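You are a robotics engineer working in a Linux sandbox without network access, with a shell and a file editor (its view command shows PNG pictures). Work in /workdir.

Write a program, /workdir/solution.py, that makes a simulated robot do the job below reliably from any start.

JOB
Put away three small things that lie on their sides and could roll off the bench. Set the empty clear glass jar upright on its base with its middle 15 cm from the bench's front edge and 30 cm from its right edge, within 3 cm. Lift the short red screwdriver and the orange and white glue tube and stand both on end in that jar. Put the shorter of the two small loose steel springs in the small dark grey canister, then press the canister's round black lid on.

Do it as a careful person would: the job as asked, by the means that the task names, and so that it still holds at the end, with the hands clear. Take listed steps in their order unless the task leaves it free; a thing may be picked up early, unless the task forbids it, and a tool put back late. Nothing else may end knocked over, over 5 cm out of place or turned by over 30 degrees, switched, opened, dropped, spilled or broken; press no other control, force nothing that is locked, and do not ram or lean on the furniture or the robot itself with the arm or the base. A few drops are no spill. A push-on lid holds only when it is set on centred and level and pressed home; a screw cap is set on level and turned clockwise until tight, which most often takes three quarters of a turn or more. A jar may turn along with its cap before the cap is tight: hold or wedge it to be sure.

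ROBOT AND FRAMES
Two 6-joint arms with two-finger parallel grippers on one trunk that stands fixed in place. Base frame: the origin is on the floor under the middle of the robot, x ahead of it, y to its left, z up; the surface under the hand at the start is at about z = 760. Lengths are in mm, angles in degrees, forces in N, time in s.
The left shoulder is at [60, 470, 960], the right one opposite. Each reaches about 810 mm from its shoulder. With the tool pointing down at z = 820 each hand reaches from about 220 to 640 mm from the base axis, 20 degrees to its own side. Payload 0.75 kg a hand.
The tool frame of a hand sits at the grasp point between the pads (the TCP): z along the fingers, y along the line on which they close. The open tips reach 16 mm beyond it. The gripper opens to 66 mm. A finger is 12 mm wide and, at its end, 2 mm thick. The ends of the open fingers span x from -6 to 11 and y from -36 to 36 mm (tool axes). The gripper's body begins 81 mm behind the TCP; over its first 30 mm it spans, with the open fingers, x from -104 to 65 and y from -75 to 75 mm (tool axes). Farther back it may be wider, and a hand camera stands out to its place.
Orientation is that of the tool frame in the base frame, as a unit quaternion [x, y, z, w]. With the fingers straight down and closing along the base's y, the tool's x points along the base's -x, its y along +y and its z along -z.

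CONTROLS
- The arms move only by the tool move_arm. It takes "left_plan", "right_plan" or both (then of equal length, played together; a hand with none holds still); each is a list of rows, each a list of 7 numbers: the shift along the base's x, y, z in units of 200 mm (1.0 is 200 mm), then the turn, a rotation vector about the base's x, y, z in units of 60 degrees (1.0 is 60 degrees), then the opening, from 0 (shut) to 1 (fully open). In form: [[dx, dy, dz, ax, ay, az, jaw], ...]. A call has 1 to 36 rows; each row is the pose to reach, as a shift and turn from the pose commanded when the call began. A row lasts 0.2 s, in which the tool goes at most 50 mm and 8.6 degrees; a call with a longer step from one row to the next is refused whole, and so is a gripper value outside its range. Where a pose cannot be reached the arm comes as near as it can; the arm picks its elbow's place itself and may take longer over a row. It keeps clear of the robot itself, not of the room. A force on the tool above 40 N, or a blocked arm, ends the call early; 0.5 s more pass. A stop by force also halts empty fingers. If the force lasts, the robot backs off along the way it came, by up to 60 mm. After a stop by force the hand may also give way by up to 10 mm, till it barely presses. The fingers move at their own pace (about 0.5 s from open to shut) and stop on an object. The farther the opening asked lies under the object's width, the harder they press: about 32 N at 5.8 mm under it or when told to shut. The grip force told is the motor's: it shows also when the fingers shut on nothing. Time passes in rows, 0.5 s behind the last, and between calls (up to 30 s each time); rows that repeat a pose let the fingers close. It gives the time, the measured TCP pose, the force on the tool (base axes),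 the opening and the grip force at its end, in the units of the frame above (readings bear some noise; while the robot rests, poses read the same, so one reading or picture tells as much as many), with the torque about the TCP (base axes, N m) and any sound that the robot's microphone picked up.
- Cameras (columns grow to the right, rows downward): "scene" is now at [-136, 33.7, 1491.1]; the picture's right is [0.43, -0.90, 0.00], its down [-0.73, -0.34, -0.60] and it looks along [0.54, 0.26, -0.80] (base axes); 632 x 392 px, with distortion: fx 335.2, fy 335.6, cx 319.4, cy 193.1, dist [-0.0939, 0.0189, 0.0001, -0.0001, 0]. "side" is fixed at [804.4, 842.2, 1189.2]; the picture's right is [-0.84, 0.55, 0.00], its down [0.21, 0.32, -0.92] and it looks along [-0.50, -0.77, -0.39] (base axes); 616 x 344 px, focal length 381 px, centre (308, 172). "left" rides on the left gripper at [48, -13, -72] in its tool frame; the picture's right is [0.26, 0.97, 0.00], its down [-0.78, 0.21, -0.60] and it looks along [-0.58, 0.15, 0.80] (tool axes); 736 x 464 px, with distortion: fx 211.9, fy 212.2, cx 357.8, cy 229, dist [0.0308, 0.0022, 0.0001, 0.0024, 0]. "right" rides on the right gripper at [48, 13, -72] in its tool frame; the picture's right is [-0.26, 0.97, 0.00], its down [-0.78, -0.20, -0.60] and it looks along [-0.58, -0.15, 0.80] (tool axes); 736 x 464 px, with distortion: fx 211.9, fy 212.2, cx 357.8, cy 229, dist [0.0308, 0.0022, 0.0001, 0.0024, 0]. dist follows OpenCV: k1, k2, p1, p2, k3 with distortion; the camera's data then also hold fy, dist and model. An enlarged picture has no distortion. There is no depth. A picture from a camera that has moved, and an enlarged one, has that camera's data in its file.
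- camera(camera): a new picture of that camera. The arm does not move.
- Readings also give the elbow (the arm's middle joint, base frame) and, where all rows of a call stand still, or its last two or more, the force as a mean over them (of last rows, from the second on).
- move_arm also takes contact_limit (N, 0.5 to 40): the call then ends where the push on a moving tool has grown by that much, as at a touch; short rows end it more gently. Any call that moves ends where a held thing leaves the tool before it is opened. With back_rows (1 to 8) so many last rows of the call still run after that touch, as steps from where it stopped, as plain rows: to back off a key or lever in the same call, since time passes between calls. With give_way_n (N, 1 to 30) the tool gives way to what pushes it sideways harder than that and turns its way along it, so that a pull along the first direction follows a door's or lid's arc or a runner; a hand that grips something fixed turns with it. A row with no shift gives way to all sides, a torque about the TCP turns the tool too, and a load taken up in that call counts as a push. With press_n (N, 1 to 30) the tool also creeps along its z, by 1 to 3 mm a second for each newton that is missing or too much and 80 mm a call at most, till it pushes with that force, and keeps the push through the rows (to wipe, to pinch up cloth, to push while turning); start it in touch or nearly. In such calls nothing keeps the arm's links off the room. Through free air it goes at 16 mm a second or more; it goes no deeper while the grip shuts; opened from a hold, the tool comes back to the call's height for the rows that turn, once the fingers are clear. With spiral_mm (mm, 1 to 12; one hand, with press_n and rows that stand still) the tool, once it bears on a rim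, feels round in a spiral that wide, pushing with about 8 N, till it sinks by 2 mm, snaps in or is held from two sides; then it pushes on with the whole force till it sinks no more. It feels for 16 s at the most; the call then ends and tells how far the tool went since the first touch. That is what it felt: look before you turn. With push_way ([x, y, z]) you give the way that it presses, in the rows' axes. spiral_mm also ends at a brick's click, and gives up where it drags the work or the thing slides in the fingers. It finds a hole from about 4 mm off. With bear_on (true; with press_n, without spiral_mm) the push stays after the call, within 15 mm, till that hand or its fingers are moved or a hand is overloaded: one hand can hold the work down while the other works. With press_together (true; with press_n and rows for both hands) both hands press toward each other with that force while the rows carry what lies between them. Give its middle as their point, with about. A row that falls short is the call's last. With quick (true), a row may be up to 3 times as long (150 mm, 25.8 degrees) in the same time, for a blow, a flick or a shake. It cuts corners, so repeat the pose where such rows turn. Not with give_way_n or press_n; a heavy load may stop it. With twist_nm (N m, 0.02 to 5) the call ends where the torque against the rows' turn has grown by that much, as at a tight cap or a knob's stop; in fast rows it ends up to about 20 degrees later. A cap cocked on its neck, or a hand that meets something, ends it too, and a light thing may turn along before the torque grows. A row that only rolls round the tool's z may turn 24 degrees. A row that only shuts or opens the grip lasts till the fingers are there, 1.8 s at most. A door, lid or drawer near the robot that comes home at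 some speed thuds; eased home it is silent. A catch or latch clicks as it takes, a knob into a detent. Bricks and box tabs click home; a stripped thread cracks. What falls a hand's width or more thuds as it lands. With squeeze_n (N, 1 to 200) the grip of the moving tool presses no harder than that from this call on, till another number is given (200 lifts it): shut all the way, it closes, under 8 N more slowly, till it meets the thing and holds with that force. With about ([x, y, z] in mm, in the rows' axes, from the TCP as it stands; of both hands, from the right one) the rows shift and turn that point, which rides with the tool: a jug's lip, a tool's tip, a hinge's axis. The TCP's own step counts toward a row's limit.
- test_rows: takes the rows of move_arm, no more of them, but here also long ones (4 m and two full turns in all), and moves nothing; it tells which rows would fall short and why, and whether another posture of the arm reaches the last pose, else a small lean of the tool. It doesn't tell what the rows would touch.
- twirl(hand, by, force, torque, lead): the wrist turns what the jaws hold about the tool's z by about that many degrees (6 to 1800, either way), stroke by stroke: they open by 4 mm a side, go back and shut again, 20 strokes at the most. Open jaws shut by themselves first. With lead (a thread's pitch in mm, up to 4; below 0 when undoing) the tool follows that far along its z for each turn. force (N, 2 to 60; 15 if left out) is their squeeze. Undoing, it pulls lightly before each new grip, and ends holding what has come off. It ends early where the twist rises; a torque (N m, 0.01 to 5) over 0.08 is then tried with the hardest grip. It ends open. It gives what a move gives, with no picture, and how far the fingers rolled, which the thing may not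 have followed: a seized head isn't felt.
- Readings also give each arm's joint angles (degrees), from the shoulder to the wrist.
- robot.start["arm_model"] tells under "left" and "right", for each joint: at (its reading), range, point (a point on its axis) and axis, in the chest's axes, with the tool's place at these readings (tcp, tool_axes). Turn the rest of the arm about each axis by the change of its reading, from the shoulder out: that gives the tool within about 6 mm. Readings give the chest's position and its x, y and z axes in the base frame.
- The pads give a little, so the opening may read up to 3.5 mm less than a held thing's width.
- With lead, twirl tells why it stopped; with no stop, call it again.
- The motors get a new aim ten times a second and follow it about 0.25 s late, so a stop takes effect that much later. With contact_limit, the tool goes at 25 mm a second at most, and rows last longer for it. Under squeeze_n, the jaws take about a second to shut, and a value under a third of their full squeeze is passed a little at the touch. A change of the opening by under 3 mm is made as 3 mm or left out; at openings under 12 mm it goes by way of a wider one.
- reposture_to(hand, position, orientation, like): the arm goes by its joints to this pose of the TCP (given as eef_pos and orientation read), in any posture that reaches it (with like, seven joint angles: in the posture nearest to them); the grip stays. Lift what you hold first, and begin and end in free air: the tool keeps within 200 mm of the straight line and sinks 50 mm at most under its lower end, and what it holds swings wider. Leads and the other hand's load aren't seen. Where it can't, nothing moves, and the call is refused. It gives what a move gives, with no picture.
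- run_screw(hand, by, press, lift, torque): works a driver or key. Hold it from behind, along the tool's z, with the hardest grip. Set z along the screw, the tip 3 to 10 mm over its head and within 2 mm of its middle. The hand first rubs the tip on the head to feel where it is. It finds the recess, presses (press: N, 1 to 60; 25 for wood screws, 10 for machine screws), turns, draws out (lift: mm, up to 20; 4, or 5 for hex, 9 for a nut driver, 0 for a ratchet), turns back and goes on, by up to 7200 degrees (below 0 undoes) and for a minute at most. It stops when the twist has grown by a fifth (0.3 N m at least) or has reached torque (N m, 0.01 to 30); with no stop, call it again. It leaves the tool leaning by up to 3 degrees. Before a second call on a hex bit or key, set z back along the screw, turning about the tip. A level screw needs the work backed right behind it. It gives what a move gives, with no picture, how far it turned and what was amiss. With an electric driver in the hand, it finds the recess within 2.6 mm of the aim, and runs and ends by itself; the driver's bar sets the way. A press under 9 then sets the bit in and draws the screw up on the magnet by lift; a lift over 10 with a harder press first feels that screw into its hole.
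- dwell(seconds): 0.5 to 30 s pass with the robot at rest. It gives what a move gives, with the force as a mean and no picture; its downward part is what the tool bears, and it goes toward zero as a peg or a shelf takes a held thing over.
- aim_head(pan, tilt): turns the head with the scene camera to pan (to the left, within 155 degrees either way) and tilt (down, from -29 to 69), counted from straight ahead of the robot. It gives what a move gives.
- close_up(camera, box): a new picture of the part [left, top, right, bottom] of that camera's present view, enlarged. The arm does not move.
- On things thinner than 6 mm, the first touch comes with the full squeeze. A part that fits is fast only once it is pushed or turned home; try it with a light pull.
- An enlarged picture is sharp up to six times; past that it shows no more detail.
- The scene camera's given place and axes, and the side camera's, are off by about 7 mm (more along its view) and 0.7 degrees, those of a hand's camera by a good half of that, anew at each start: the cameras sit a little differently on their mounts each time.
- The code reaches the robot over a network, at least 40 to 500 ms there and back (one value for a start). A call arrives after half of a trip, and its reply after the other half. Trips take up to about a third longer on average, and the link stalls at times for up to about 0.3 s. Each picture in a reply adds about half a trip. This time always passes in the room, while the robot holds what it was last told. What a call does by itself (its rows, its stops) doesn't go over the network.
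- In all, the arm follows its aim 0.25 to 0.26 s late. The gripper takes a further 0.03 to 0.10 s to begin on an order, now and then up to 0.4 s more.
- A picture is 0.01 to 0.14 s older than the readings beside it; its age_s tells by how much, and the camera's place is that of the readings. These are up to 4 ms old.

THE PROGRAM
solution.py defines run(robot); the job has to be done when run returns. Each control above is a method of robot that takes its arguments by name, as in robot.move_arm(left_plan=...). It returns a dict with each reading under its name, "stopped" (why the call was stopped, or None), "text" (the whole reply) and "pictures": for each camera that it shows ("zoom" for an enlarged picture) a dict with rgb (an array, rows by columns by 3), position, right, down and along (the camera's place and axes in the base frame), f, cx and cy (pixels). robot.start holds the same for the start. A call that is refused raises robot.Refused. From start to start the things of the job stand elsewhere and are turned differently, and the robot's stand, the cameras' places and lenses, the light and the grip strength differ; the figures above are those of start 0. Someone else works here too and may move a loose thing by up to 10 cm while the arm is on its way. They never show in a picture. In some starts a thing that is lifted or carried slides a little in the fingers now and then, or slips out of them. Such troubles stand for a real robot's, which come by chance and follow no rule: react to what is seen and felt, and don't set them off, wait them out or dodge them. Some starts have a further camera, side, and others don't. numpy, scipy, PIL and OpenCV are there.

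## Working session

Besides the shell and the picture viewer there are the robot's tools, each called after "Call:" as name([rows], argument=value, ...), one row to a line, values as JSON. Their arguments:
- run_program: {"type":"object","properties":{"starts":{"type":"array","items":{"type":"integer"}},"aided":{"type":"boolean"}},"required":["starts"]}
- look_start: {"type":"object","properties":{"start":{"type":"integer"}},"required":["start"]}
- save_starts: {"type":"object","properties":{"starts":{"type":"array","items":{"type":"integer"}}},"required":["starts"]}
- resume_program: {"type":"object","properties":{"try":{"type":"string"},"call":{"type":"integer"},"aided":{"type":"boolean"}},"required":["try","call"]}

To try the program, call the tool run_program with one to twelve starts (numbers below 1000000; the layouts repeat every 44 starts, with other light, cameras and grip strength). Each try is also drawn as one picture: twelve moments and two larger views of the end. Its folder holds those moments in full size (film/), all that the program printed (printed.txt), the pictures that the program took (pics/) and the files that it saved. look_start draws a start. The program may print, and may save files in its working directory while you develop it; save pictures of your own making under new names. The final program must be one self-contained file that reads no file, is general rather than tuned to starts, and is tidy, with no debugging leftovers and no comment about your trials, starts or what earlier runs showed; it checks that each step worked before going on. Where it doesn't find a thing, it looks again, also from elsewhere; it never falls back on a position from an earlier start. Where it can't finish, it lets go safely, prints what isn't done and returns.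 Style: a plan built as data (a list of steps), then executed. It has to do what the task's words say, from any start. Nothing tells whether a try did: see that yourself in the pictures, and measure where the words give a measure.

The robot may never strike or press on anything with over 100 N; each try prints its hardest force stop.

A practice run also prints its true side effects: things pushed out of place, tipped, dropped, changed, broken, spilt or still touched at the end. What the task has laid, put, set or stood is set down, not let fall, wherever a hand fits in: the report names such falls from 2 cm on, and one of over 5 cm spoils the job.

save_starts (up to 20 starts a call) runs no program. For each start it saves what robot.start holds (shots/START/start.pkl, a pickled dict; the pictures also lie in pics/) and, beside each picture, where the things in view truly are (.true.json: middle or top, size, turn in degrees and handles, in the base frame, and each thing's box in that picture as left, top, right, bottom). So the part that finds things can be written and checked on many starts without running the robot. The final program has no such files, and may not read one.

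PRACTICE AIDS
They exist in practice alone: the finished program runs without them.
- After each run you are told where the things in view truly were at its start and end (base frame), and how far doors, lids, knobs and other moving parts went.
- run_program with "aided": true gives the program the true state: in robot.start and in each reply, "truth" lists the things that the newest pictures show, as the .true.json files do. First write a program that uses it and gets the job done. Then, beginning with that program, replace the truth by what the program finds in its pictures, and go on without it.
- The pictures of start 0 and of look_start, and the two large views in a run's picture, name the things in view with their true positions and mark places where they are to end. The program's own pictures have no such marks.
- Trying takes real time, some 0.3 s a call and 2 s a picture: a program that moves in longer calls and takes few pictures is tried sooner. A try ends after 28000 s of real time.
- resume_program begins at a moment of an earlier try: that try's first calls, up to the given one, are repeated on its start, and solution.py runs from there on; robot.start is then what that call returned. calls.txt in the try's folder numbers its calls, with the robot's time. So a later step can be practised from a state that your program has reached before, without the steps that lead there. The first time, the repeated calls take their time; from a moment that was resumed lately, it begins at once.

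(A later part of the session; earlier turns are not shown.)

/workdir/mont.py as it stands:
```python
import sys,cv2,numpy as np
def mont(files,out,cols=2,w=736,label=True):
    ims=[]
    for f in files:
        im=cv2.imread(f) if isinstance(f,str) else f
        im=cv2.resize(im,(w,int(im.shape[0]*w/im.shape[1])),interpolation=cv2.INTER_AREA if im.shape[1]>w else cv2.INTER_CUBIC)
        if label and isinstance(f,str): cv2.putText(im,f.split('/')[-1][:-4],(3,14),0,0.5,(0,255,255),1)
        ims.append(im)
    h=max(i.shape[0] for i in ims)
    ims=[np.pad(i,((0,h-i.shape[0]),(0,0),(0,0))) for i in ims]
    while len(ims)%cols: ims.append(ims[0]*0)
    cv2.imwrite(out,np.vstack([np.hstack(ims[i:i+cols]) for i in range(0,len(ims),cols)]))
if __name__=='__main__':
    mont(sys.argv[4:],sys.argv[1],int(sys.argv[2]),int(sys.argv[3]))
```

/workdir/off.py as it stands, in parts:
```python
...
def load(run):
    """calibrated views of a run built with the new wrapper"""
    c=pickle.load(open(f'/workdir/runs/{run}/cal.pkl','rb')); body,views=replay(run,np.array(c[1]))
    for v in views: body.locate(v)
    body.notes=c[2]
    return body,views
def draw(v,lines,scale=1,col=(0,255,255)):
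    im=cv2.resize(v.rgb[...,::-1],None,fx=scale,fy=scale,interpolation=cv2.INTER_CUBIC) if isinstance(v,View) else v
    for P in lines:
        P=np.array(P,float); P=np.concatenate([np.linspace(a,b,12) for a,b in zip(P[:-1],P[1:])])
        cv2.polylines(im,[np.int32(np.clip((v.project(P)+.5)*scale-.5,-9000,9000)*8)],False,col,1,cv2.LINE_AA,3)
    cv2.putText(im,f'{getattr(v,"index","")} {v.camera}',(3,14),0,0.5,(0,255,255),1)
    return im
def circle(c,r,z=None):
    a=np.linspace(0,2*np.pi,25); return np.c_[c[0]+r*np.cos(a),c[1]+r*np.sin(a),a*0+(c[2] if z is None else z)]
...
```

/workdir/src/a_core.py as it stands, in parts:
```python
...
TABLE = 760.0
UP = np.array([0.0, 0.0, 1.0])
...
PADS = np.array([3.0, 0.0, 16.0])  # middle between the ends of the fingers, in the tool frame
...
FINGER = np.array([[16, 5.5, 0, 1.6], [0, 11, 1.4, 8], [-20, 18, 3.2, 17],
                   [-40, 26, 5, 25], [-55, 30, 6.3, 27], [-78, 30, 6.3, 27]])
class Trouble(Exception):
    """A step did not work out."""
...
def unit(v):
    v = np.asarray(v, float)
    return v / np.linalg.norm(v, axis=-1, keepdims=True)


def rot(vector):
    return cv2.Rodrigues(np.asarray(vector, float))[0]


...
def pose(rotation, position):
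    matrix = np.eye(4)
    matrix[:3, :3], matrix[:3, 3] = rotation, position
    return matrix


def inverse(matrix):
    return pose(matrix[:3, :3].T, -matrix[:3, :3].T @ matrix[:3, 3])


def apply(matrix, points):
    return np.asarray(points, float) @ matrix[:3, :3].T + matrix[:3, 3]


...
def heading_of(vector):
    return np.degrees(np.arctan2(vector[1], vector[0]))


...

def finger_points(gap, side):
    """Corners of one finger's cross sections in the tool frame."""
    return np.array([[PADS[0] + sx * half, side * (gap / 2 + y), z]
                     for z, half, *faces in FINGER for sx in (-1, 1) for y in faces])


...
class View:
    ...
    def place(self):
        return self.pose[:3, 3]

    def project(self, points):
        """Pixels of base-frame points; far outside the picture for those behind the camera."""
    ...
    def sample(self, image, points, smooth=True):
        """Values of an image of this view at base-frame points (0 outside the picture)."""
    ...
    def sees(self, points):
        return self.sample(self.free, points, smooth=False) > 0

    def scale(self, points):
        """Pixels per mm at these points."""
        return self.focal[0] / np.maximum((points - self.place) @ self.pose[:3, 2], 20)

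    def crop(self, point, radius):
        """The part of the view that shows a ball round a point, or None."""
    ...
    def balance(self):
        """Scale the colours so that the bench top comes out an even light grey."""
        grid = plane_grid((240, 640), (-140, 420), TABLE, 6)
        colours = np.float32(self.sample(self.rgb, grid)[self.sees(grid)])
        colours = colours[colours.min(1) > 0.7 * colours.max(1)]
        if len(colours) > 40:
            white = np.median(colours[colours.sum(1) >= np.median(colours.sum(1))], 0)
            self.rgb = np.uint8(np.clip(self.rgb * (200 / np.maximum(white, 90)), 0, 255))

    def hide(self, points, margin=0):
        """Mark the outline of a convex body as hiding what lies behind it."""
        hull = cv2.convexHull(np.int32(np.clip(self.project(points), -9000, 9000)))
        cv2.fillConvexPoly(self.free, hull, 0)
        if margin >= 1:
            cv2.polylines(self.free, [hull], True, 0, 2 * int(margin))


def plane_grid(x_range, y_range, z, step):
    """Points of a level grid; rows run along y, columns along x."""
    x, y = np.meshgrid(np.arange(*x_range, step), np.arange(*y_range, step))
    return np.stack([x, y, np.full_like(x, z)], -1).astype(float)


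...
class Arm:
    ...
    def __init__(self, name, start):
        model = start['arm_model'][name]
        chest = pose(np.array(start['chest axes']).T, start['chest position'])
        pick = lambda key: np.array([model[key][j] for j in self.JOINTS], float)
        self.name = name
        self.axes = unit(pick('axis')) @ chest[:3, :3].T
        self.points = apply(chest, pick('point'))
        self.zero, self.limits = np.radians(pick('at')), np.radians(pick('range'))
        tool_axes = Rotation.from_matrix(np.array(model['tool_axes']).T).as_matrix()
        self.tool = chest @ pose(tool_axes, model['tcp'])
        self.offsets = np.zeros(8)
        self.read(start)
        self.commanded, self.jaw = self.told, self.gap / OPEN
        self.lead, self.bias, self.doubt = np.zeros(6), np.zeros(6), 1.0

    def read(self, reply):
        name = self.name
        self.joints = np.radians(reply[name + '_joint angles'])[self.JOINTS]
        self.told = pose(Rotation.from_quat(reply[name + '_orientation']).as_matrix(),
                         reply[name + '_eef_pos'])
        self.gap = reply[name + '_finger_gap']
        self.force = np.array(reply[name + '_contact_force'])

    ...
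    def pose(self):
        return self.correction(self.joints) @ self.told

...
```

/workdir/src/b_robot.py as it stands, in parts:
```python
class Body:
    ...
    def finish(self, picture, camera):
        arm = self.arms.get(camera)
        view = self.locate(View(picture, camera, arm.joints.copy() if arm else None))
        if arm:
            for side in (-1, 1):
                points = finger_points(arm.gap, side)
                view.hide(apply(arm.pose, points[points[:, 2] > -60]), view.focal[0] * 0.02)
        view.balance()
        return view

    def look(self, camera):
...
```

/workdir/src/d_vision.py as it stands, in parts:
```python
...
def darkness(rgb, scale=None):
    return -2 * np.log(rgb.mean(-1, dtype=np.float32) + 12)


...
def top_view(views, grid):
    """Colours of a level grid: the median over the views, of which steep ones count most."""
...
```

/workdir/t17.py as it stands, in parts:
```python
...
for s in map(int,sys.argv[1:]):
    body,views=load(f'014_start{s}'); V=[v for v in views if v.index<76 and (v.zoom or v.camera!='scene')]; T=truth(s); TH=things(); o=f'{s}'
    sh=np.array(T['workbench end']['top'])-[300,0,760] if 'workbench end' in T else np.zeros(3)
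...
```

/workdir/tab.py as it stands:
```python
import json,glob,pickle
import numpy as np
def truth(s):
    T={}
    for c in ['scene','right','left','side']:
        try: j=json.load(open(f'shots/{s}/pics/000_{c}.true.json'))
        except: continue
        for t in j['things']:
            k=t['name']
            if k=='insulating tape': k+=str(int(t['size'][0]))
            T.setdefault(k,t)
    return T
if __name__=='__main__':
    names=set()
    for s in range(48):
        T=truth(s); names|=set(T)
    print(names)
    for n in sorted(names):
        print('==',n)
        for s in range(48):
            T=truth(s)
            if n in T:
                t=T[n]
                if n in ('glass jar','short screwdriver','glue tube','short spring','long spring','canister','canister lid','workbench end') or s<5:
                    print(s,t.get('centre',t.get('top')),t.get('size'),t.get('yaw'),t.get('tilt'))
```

View /workdir/v/m.png

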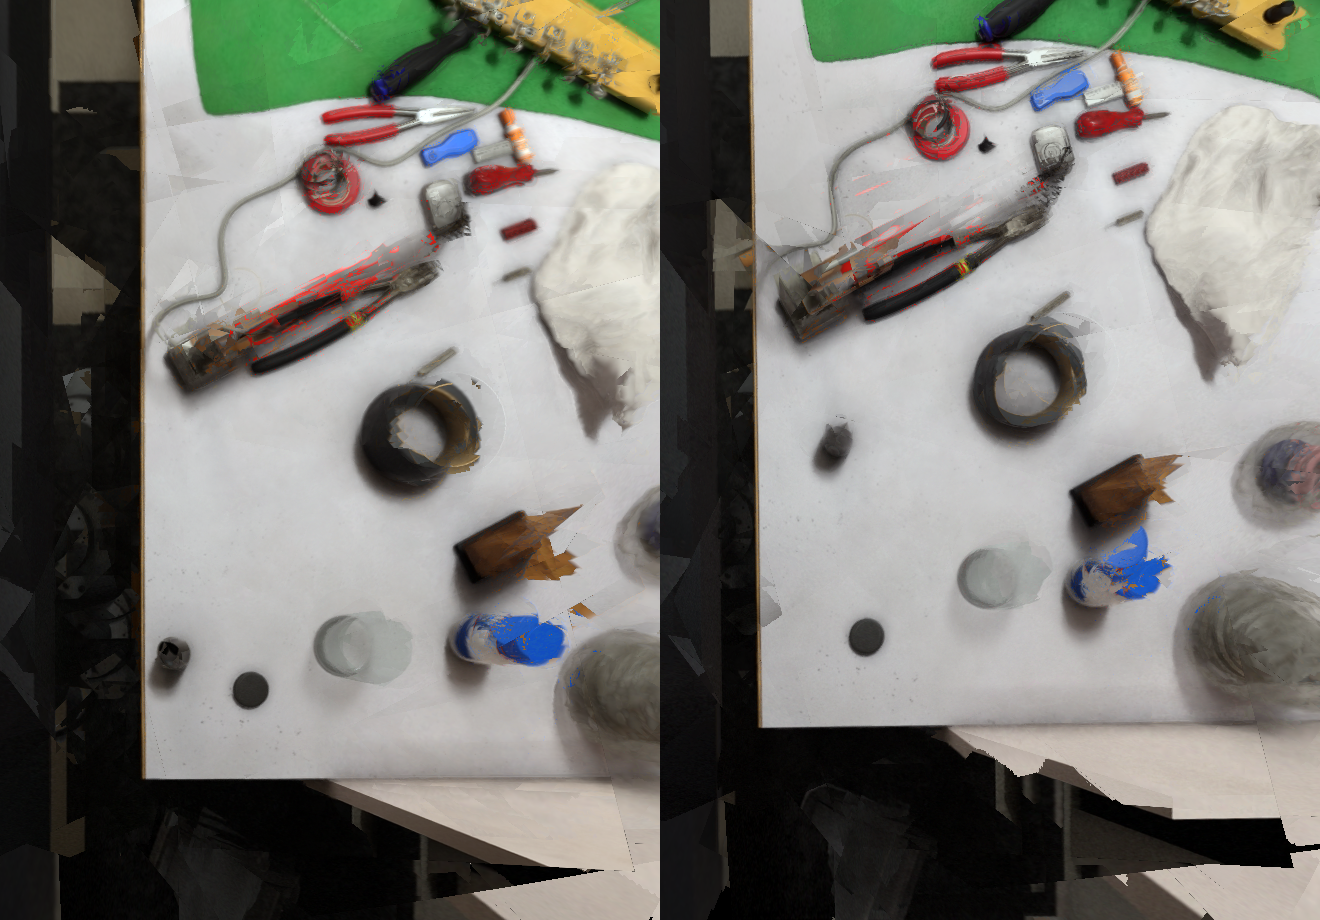

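```bash
cd /workdir && export OMP_NUM_THREADS=1 && cat > t18.py <<'EOF'
exec(open('off.py').read())
from tab import truth
T=truth(7)
for k,t in T.items(): print(k,t.get('centre',t.get('top')),t.get('size'),t.get('yaw'),t.get('tilt'))
C=np.array([[*(truth(s).get('canister',{}).get('centre',[0,0,0])[:2]),*(truth(s)['glass jar']['centre'][:2]),*truth(s)['short screwdriver']['centre'][:2]] if 'short screwdriver' in truth(s) and 'glass jar' in truth(s) else [0]*6 for s in range(44)])
print(' '.join(f'{s}:{int(c[0])},{int(c[1])}' for s,c in enumerate(C)))
body,views=load('014_start7'); ims=[]
p=np.array([500,410,810.])
for v in views:
    if v.camera=='left' and not v.zoom and v.sees(p[None])[0] and len(ims)<8 and v.index%3==0:
        c=v.crop(p,70)
        if c is not None:
            L=[[(494,405,760),(494,405,850)],circle((494,405,850),20),circle((494,405,820),20)]
            im=draw(c,L,400/c.size[0]); ims.append(im[:400])
mont(ims,'v/m.png',4,400)
EOF
python3 t18.py
```

```text
glass jar [441.0, -4.0, 792.0] [62.0, 62.0, 65.0] 172.0 0
workbench end [300.0, 50.0, 760.0] [340.0, 150.0] -90.0 None
short screwdriver [582.0, 453.0, 770.0] [27.0, 27.0, 94.0] -99.0 83
glue tube [585.0, 489.0, 767.0] [15.0, 15.0, 52.0] 23.0 90
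short spring [586.0, 354.0, 764.0] [9.0, 9.0, 26.0] -69.0 90
canister [294.0, 136.0, 784.0] [31.0, 31.0, 49.0] 121.0 0
soldering iron [409.0, 345.0, 837.0] [218.0, 25.0, 25.0] 28.0 8
handle rest [289.0, 280.0, 808.0] [94.0, 48.0, 96.0] -152.0 0
insulating tape46 [393.0, 458.0, 786.0] [46.0, 46.0, 19.0] -90.0 0
slip-joint pliers [405.0, 322.0, 768.0] [205.0, 36.0, 16.0] -155.0 0
slip-joint pliers handle [395.0, 296.0, 768.0] None None None
insulating tape57 [402.0, 445.0, 768.0] [57.0, 57.0, 16.0] -90.0 0
tape scrap [447.0, 432.0, 766.0] [21.0, 21.0, 12.0] -90.0 0
iron stand [494.0, 405.0, 807.0] [79.0, 76.0, 94.0] -165.0 0
long-nose pliers handle [449.0, 498.0, 766.0] None None None
cloth tape [479.0, 196.0, 784.0] [98.0, 98.0, 48.0] -90.0 0
0:239,-21 1:305,-37 2:295,-74 3:277,23 4:412,-55 5:286,-27 6:305,45 7:294,136 8:249,29 9:294,-38 10:358,35 11:231,145 12:293,-30 13:292,20 14:270,16 15:237,26 16:305,24 17:339,30 18:251,-77 19:325,-3 20:285,20 21:264,-25 22:303,-20 23:265,70 24:350,121 25:327,-5 26:278,7 27:243,42 28:256,-77 29:282,14 30:249,11 31:231,55 32:260,32 33:246,-9 34:335,-51 35:265,50 36:375,-86 37:263,-38 38:255,61 39:284,24 40:323,36 41:242,32 42:249,-61 43:289,101
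```

View /workdir/v/m.png

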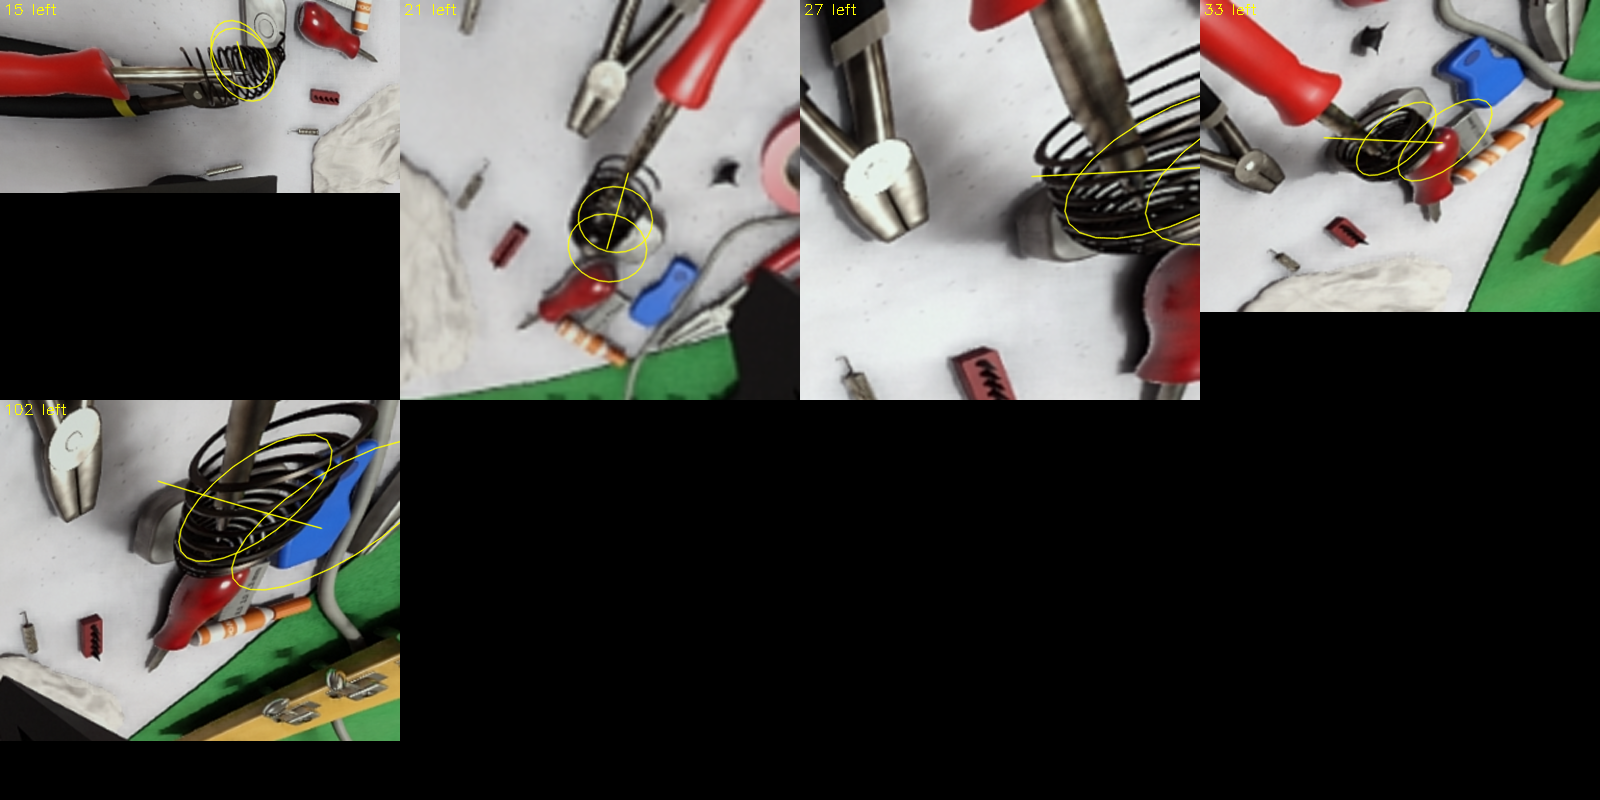

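```bash
cd /workdir && export OMP_NUM_THREADS=1 && cat > t19.py <<'EOF'
exec(open('off.py').read())
def stuff(view):
    r,g,b=np.moveaxis(np.float32(view.rgb),-1,0); low=view.rgb.min(-1); high=view.rgb.max(-1)
    bench=(low>135)&(low>0.8*high)
    mat=(g>1.3*r)&(g>1.3*b)&(g>70)
    return cv2.morphologyEx(np.uint8(~(bench|mat)),cv2.MORPH_CLOSE,np.ones((3,3),np.uint8))
def height_map(views,grid,share):
    heights=np.zeros(grid.shape[:2]); masks=[np.uint8((v.free>0)*(1+stuff(v))) for v in views]
    for h in range(24,200,6):
        found=np.array([v.sample(m,grid+UP*h,smooth=False) for v,m in zip(views,masks)])
        solid=((found==1).sum(0)<=share*(found>0).sum(0))&((found==2).sum(0)>=6)
        heights[solid]=h
    return heights
ims=[]
for s in map(int,sys.argv[1:]):
    body,views=load(f'014_start{s}'); V=[v for v in views if v.index<76 and (v.zoom or v.camera!='scene')]
    g=plane_grid((200,780),(-260,620),760,4); t=time.time(); H=height_map(V,g,0.06); print(time.time()-t)
    im=cv2.applyColorMap(np.uint8(np.clip(H*255/160,0,255)),cv2.COLORMAP_TURBO); top=top_view(V,g)[0][...,::-1]
    im=np.where(H[...,None]>0,im,top//2)[::-1]; ims.append(cv2.resize(im,None,fx=3,fy=3,interpolation=cv2.INTER_NEAREST))
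bar=cv2.applyColorMap(np.uint8(np.linspace(255,0,len(ims[0])))[:,None].repeat(40,1),cv2.COLORMAP_TURBO)
for h in range(0,161,20): cv2.putText(bar,str(h),(2,int((1-h/160)*(len(bar)-12))+10),0,.45,(255,255,255),1)
cv2.imwrite('v/m.png',np.hstack(ims+[bar]))
EOF
python3 t19.py 0 7 24
```

```text
2.4963736534118652
2.4419713020324707
2.1065449714660645
```

View /workdir/v/m.png

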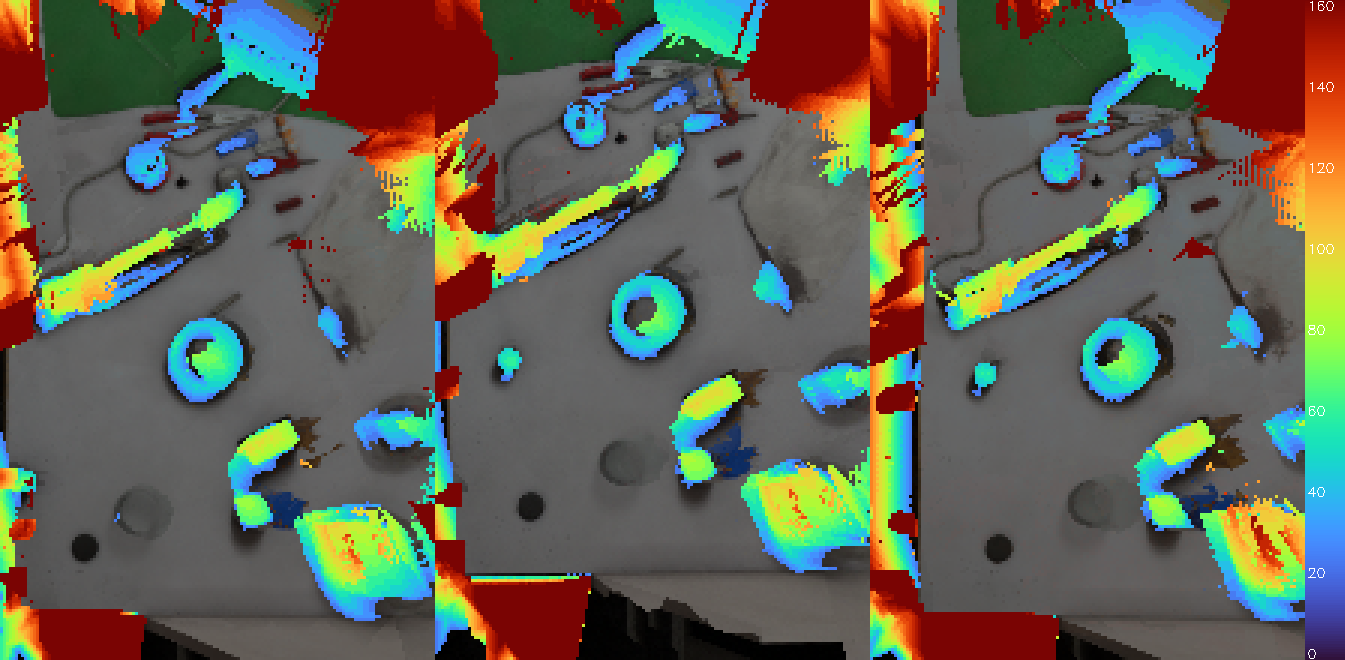

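```bash
cd /workdir && export OMP_NUM_THREADS=1 && cat > t19.py <<'EOF'
exec(open('off.py').read())
from tab import truth
def marks(view):
    r,g,b=np.moveaxis(np.float32(view.rgb),-1,0); low=view.rgb.min(-1); high=view.rgb.max(-1)
    bare=(low>125)&(low>0.8*high)|(g>1.3*np.maximum(r,b))&(g>70)
    return np.uint8(view.free>0)*(2-cv2.morphologyEx(np.uint8(bare),cv2.MORPH_OPEN,np.ones((3,3),np.uint8)))
def height_map(views,grid,sh):
    heights=np.zeros(grid.shape[:2]); masks=[marks(v) for v in views]
    for h in range(24,112,6):
        bare=taken=0
        for v,m in zip(views,masks):
            found=v.sample(m,grid+UP*h,smooth=False)
            end=grid+(grid-v.place)*h/(v.place[2]-TABLE-h)-sh
            on=(end[...,0]>210)&(end[...,0]<730)&(end[...,1]>-200)&(end[...,1]<600)
            bare=bare+(found==1); taken=taken+((found==2)&on)
        heights[(bare<=0.06*taken)&(taken>=8)]=h
    return heights
ims=[]
for s in map(int,sys.argv[1:]):
    body,views=load(f'014_start{s}'); V=[v for v in views if v.index<76 and (v.zoom or v.camera!='scene')]
    sh=np.array(truth(s)['workbench end']['top'])-[300,0,760]
    g=plane_grid((200,780),(-260,620),760,4); t=time.time(); H=height_map(V,g,sh); print(time.time()-t)
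    im=cv2.applyColorMap(np.uint8(np.clip(H*255/160,0,255)),cv2.COLORMAP_TURBO); top=top_view(V,g)[0][...,::-1]
    im=np.where(H[...,None]>0,im,top//2)[::-1]; ims.append(cv2.resize(im,None,fx=3,fy=3,interpolation=cv2.INTER_NEAREST))
bar=cv2.applyColorMap(np.uint8(np.linspace(255,0,len(ims[0])))[:,None].repeat(40,1),cv2.COLORMAP_TURBO)
for h in range(0,161,20): cv2.putText(bar,str(h),(2,int((1-h/160)*(len(bar)-12))+10),0,.45,(255,255,255),1)
cv2.imwrite('v/m.png',np.hstack(ims+[bar]))
EOF
python3 t19.py 0 7 24
```

```text
2.3322343826293945
2.1880850791931152
2.249326467514038
```

View /workdir/v/m.png

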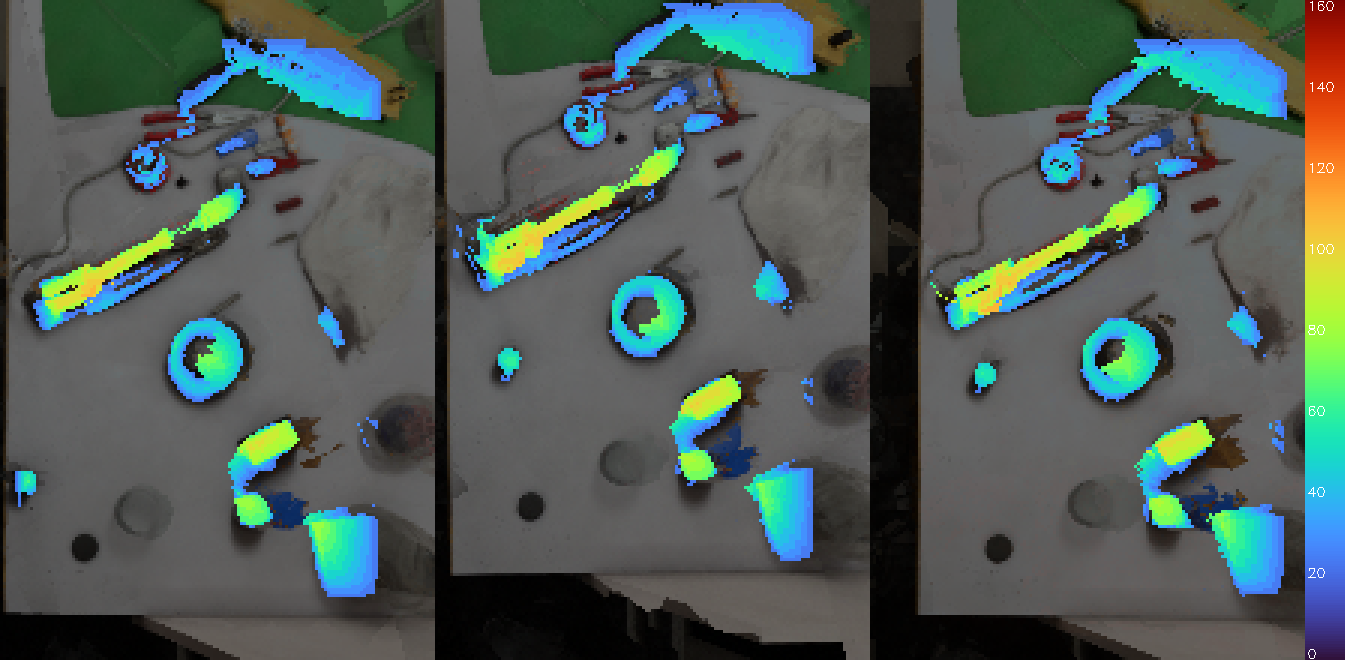

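```bash
cd /workdir && export OMP_NUM_THREADS=1 && python3 - <<'EOF'
import re
p='src/a_core.py'; s=open(p).read()
s=s.replace('''def finger_points(gap, side):
    """Corners of one finger's cross sections in the tool frame."""
    return np.array([[PADS[0] + sx * half, side * (gap / 2 + y), z]
                     for z, half, *faces in FINGER for sx in (-1, 1) for y in faces])
''','''def fingers(gap):
    """Corners of the cross sections of both fingers in the tool frame."""
    return np.array([[[PADS[0] + sx * half, side * (gap / 2 + y), z]
                      for z, half, *faces in FINGER for sx in (-1, 1) for y in faces]
                     for side in (-1, 1)])


def block(*ranges):
    """Points all through a box."""
    return np.array(list(itertools.product(*(np.linspace(low, high, int((high - low) / 20) + 2)
                                             for low, high in ranges))))


# The rest of a hand in the tool frame: finger rail, camera, camera bracket and wrist.
HAND = [block((-30, 30), (-75, 75), (-111, -78)), block((30, 65), (-32, 32), (-111, -77)),
        block((-104, -30), (-25, 25), (-135, -81)), block((-30, 30), (-32, 32), (-225, -111))]
''')
s=s.replace('''        hull = cv2.convexHull(np.int32(np.clip(self.project(points), -9000, 9000)))
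''','''        points = points[unit(points - self.place) @ self.pose[:3, 2] > 0.1]
        if len(points) < 3:
            return
        hull = cv2.convexHull(np.int32(np.clip(self.project(points), -9000, 9000)))
''')
s=s.replace('''        """Scale the colours so that the bench top comes out an even light grey."""
        grid = plane_grid((240, 640), (-140, 420), TABLE, 6)
        colours = np.float32(self.sample(self.rgb, grid)[self.sees(grid)])
        colours = colours[colours.min(1) > 0.7 * colours.max(1)]
        if len(colours) > 40:
            white = np.median(colours[colours.sum(1) >= np.median(colours.sum(1))], 0)
            self.rgb = np.uint8(np.clip(self.rgb * (200 / np.maximum(white, 90)), 0, 255))
''','''        """Scale the colours so that the bench top comes out an even light grey."""
        grid = plane_grid((240, 680), (-160, 460), TABLE, 4)
        colours = np.float32(self.sample(self.rgb, grid)[self.sees(grid)])
        colours = colours[colours.min(1) > np.maximum(0.7 * colours.max(1), 70)]
        if len(colours) > 40:
            white = np.median(colours[colours.sum(1) >= np.median(colours.sum(1))], 0)
            self.rgb = np.uint8(np.clip(self.rgb * (200 / np.maximum(white, 90)), 0, 255))
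''')
s=s.replace('''        self.lead, self.bias, self.doubt = np.zeros(6), np.zeros(6), 1.0
''','''        self.lead, self.bias, self.doubt = np.zeros(6), np.zeros(6), 1.0
        self.load = None
''')
open(p,'w').write(s)
p='src/b_robot.py'; s=open(p).read()
s=s.replace('''        if arm:
            for side in (-1, 1):
                points = finger_points(arm.gap, side)
                view.hide(apply(arm.pose, points[points[:, 2] > -60]), view.focal[0] * 0.02)
        view.balance()
''','''        for other in self.arms.values():
            for points in fingers(other.gap):
                points = apply(other.pose, points[points[:, 2] > -60])
                view.hide(points, 1.5 * view.scale(points[0]))
            for points in HAND if other is not arm else ():
                view.hide(apply(other.pose, points))
        view.balance()
''')
open(p,'w').write(s)
EOF
cat > t20.py <<'EOF'
exec(open('off.py').read())
body,views=load('014_start7')
for a in body.arms.values(): print(np.degrees(a.limits).T, a.points)
EOF
python3 t20.py; grep -n "finger_points" *.py src/*.py | cut -c1-80
```

```text
[[-175. -104.    2. -175. -105. -175.]
 [ 175.   70.  178.  175.  126.  175.]] [[  60.   469.9  912.1]
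 [  60.   469.9  960.1]
 [  44.   477.3 1265.4]
 [ 223.5  394.7 1296.2]
 [ 313.3  353.3 1311.5]
 [ 312.5  353.9 1206.8]]
[[-175. -104.    2. -175. -105. -175.]
 [ 175.   70.  178.  175.  126.  175.]] [[  59.8 -470.1  912. ]
 [  59.8 -470.1  960.1]
 [ 130.7 -495.6 1256.5]
 [ 315.  -562.2 1216.7]
 [ 407.2 -595.5 1196.8]
 [ 403.8 -594.2 1092.1]]
solution.py:96:def finger_points(gap, side):
solution.py:306:                points = finger_points(arm.gap, side)
```

```bash
cd /workdir && export OMP_NUM_THREADS=1 && cat > src/e_bench.py <<'EOF'


# ---------------------------------------------------------------- the bench

def find_corner(views):
    """Pose of the bench's front right corner; x runs to the back, y to the left."""
    grid = plane_grid((60, 560), (-420, 260), TABLE, 2)
    light = -cv2.GaussianBlur(darkness(top_view(views, grid)[0]), None, 0.8)
    found = []
    for heading in np.arange(-15, 15.1, 0.5):
        turn = rot(UP * np.radians(heading))
        cells = (grid @ turn.T - grid[0, 0]) / 2
        image = ndimage.map_coordinates(light, [cells[..., 1], cells[..., 0]], order=1, mode='nearest')
        front = np.gradient(image, axis=1)[160:280, :160].mean(0)
        column = front.argmax()
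        right = np.gradient(image, axis=0)[:200, column + 8:column + 70].mean(1)
        found.append((front.max() + right.max(), min(front.max(), right.max()),
                      pose(turn, turn @ grid[right.argmax(), column])))
    _, weaker, corner = max(found, key=lambda item: item[0])
    if weaker < 0.1:
        raise Trouble("the bench's edges were not found")
    return corner


def taken_or_bare(view):
    """Per pixel: 0 where hidden, 1 on the bare bench or its green mat, 2 on anything else."""
    r, g, b = np.moveaxis(np.float32(view.rgb), -1, 0)
    low, high = view.rgb.min(-1), view.rgb.max(-1)
    bare = (low > 125) & (low > 0.8 * high) | (g > 1.3 * np.maximum(r, b)) & (g > 70)
    bare = cv2.morphologyEx(np.uint8(bare), cv2.MORPH_OPEN, np.ones((3, 3), np.uint8))
    return np.uint8(view.free > 0) * (2 - bare)


class Bench:
    """The bench's place, and the distance from any point to its walls and the clutter on it."""
    CELL = 5
    DEPTH, WIDTH = 570, 800
    SIDE_WALL = (183, 255)  # how far behind the front edge it begins, and its height

    def __init__(self, views):
        self.corner = find_corner(views)
        self.grid = plane_grid((100, 920), (-400, 720), TABLE, self.CELL)
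        self.heights = np.zeros(self.grid.shape[:2])
        marks = [taken_or_bare(view) for view in views]
        for height in range(25, 111, self.CELL):
            bare = taken = 0
            for view, mark in zip(views, marks):
                found = view.sample(mark, self.grid + UP * height, smooth=False)
                behind = self.grid + (self.grid - view.place) * height / (view.place[2] - TABLE - height)
                bare = bare + (found == 1)
                taken = taken + ((found == 2) & self.holds(behind))
            self.heights[(bare <= 0.06 * taken) & (taken >= 8)] = height + 3
        back, left, _ = np.moveaxis(apply(inverse(self.corner), self.grid), -1, 0)
        begins, height = self.SIDE_WALL
        self.heights[(back > begins) & (left < 2) & (left > -24)] = height
        self.heights[back > self.DEPTH + 15] = height
        self.field = None

    def at(self, back, left, height=0.0):
        return apply(self.corner, [back, left, height])

    def holds(self, points):
        back, left, _ = np.moveaxis(apply(inverse(self.corner), points), -1, 0)
        return (back > 0) & (back < self.DEPTH) & (left > 0) & (left < self.WIDTH)

    def forget(self, point, radius):
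        """Take a thing that is tracked by itself out of the clutter."""
        near = np.linalg.norm((self.grid - point)[..., :2], axis=-1) < radius
        self.heights[near & (self.heights < 80)] = 0
        self.field = None

    def distance(self, points):
        if self.field is None:
            empty = np.arange(0.5, 70) * self.CELL > self.heights[..., None]
            self.field = (ndimage.distance_transform_edt(empty) - 0.5) * self.CELL
        cells = (points - self.grid[0, 0]) / self.CELL - [0, 0, 0.5]
        return ndimage.map_coordinates(self.field, cells.T[[1, 0, 2]], order=1, mode='nearest')
EOF
cat > t20.py <<'EOF'
exec(open('off.py').read())
from tab import truth
for s in map(int,sys.argv[1:]):
    body,views=load(f'014_start{s}'); V=[v for v in views if v.index<76 and (v.zoom or v.camera!='scene')]
    sh=np.array(truth(s)['workbench end']['top'])-[300,0,760]; t=time.time()
    B=Bench(V); print(s,B.corner[:3,3]-sh,heading_of(B.corner[:3,0]).round(1),B.at(150,300)-sh,B.distance(np.array([[520,381,853.],[420,-150,900]])+sh),round(time.time()-t,1))
EOF
(python3 t20.py 0 4 10 24 > /tmp/a.txt &  python3 t20.py 2 7 29 36; wait; cat /tmp/a.txt)
```

```text
2 [ 210. -200.  760.] 0.0 [360. 100. 760.] [27.5 47.5] 2.9
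7 [ 216. -198.  760.] 0.0 [366. 102. 760.] [22.  47.5] 3.1
29 [ 210. -204.  760.] 0.0 [360.  96. 760.] [28.6 52.5] 3.0
36 [ 218. -200.  760.] 0.0 [368. 100. 760.] [24.1 47.5] 3.1
0 [ 204. -202.  760.] 0.0 [354.  98. 760.] [33.9 52.5] 3.0
4 [ 212. -200.  760.] 0.0 [362. 100. 760.] [25.4 47.5] 3.2
10 [ 221.5 -198.2  760. ] 1.0 [366.2 104.4 760. ] [25.4 42.5] 3.0
24 [ 212. -202.  760.] 0.0 [362.  98. 760.] [24.  52.5] 3.1
```

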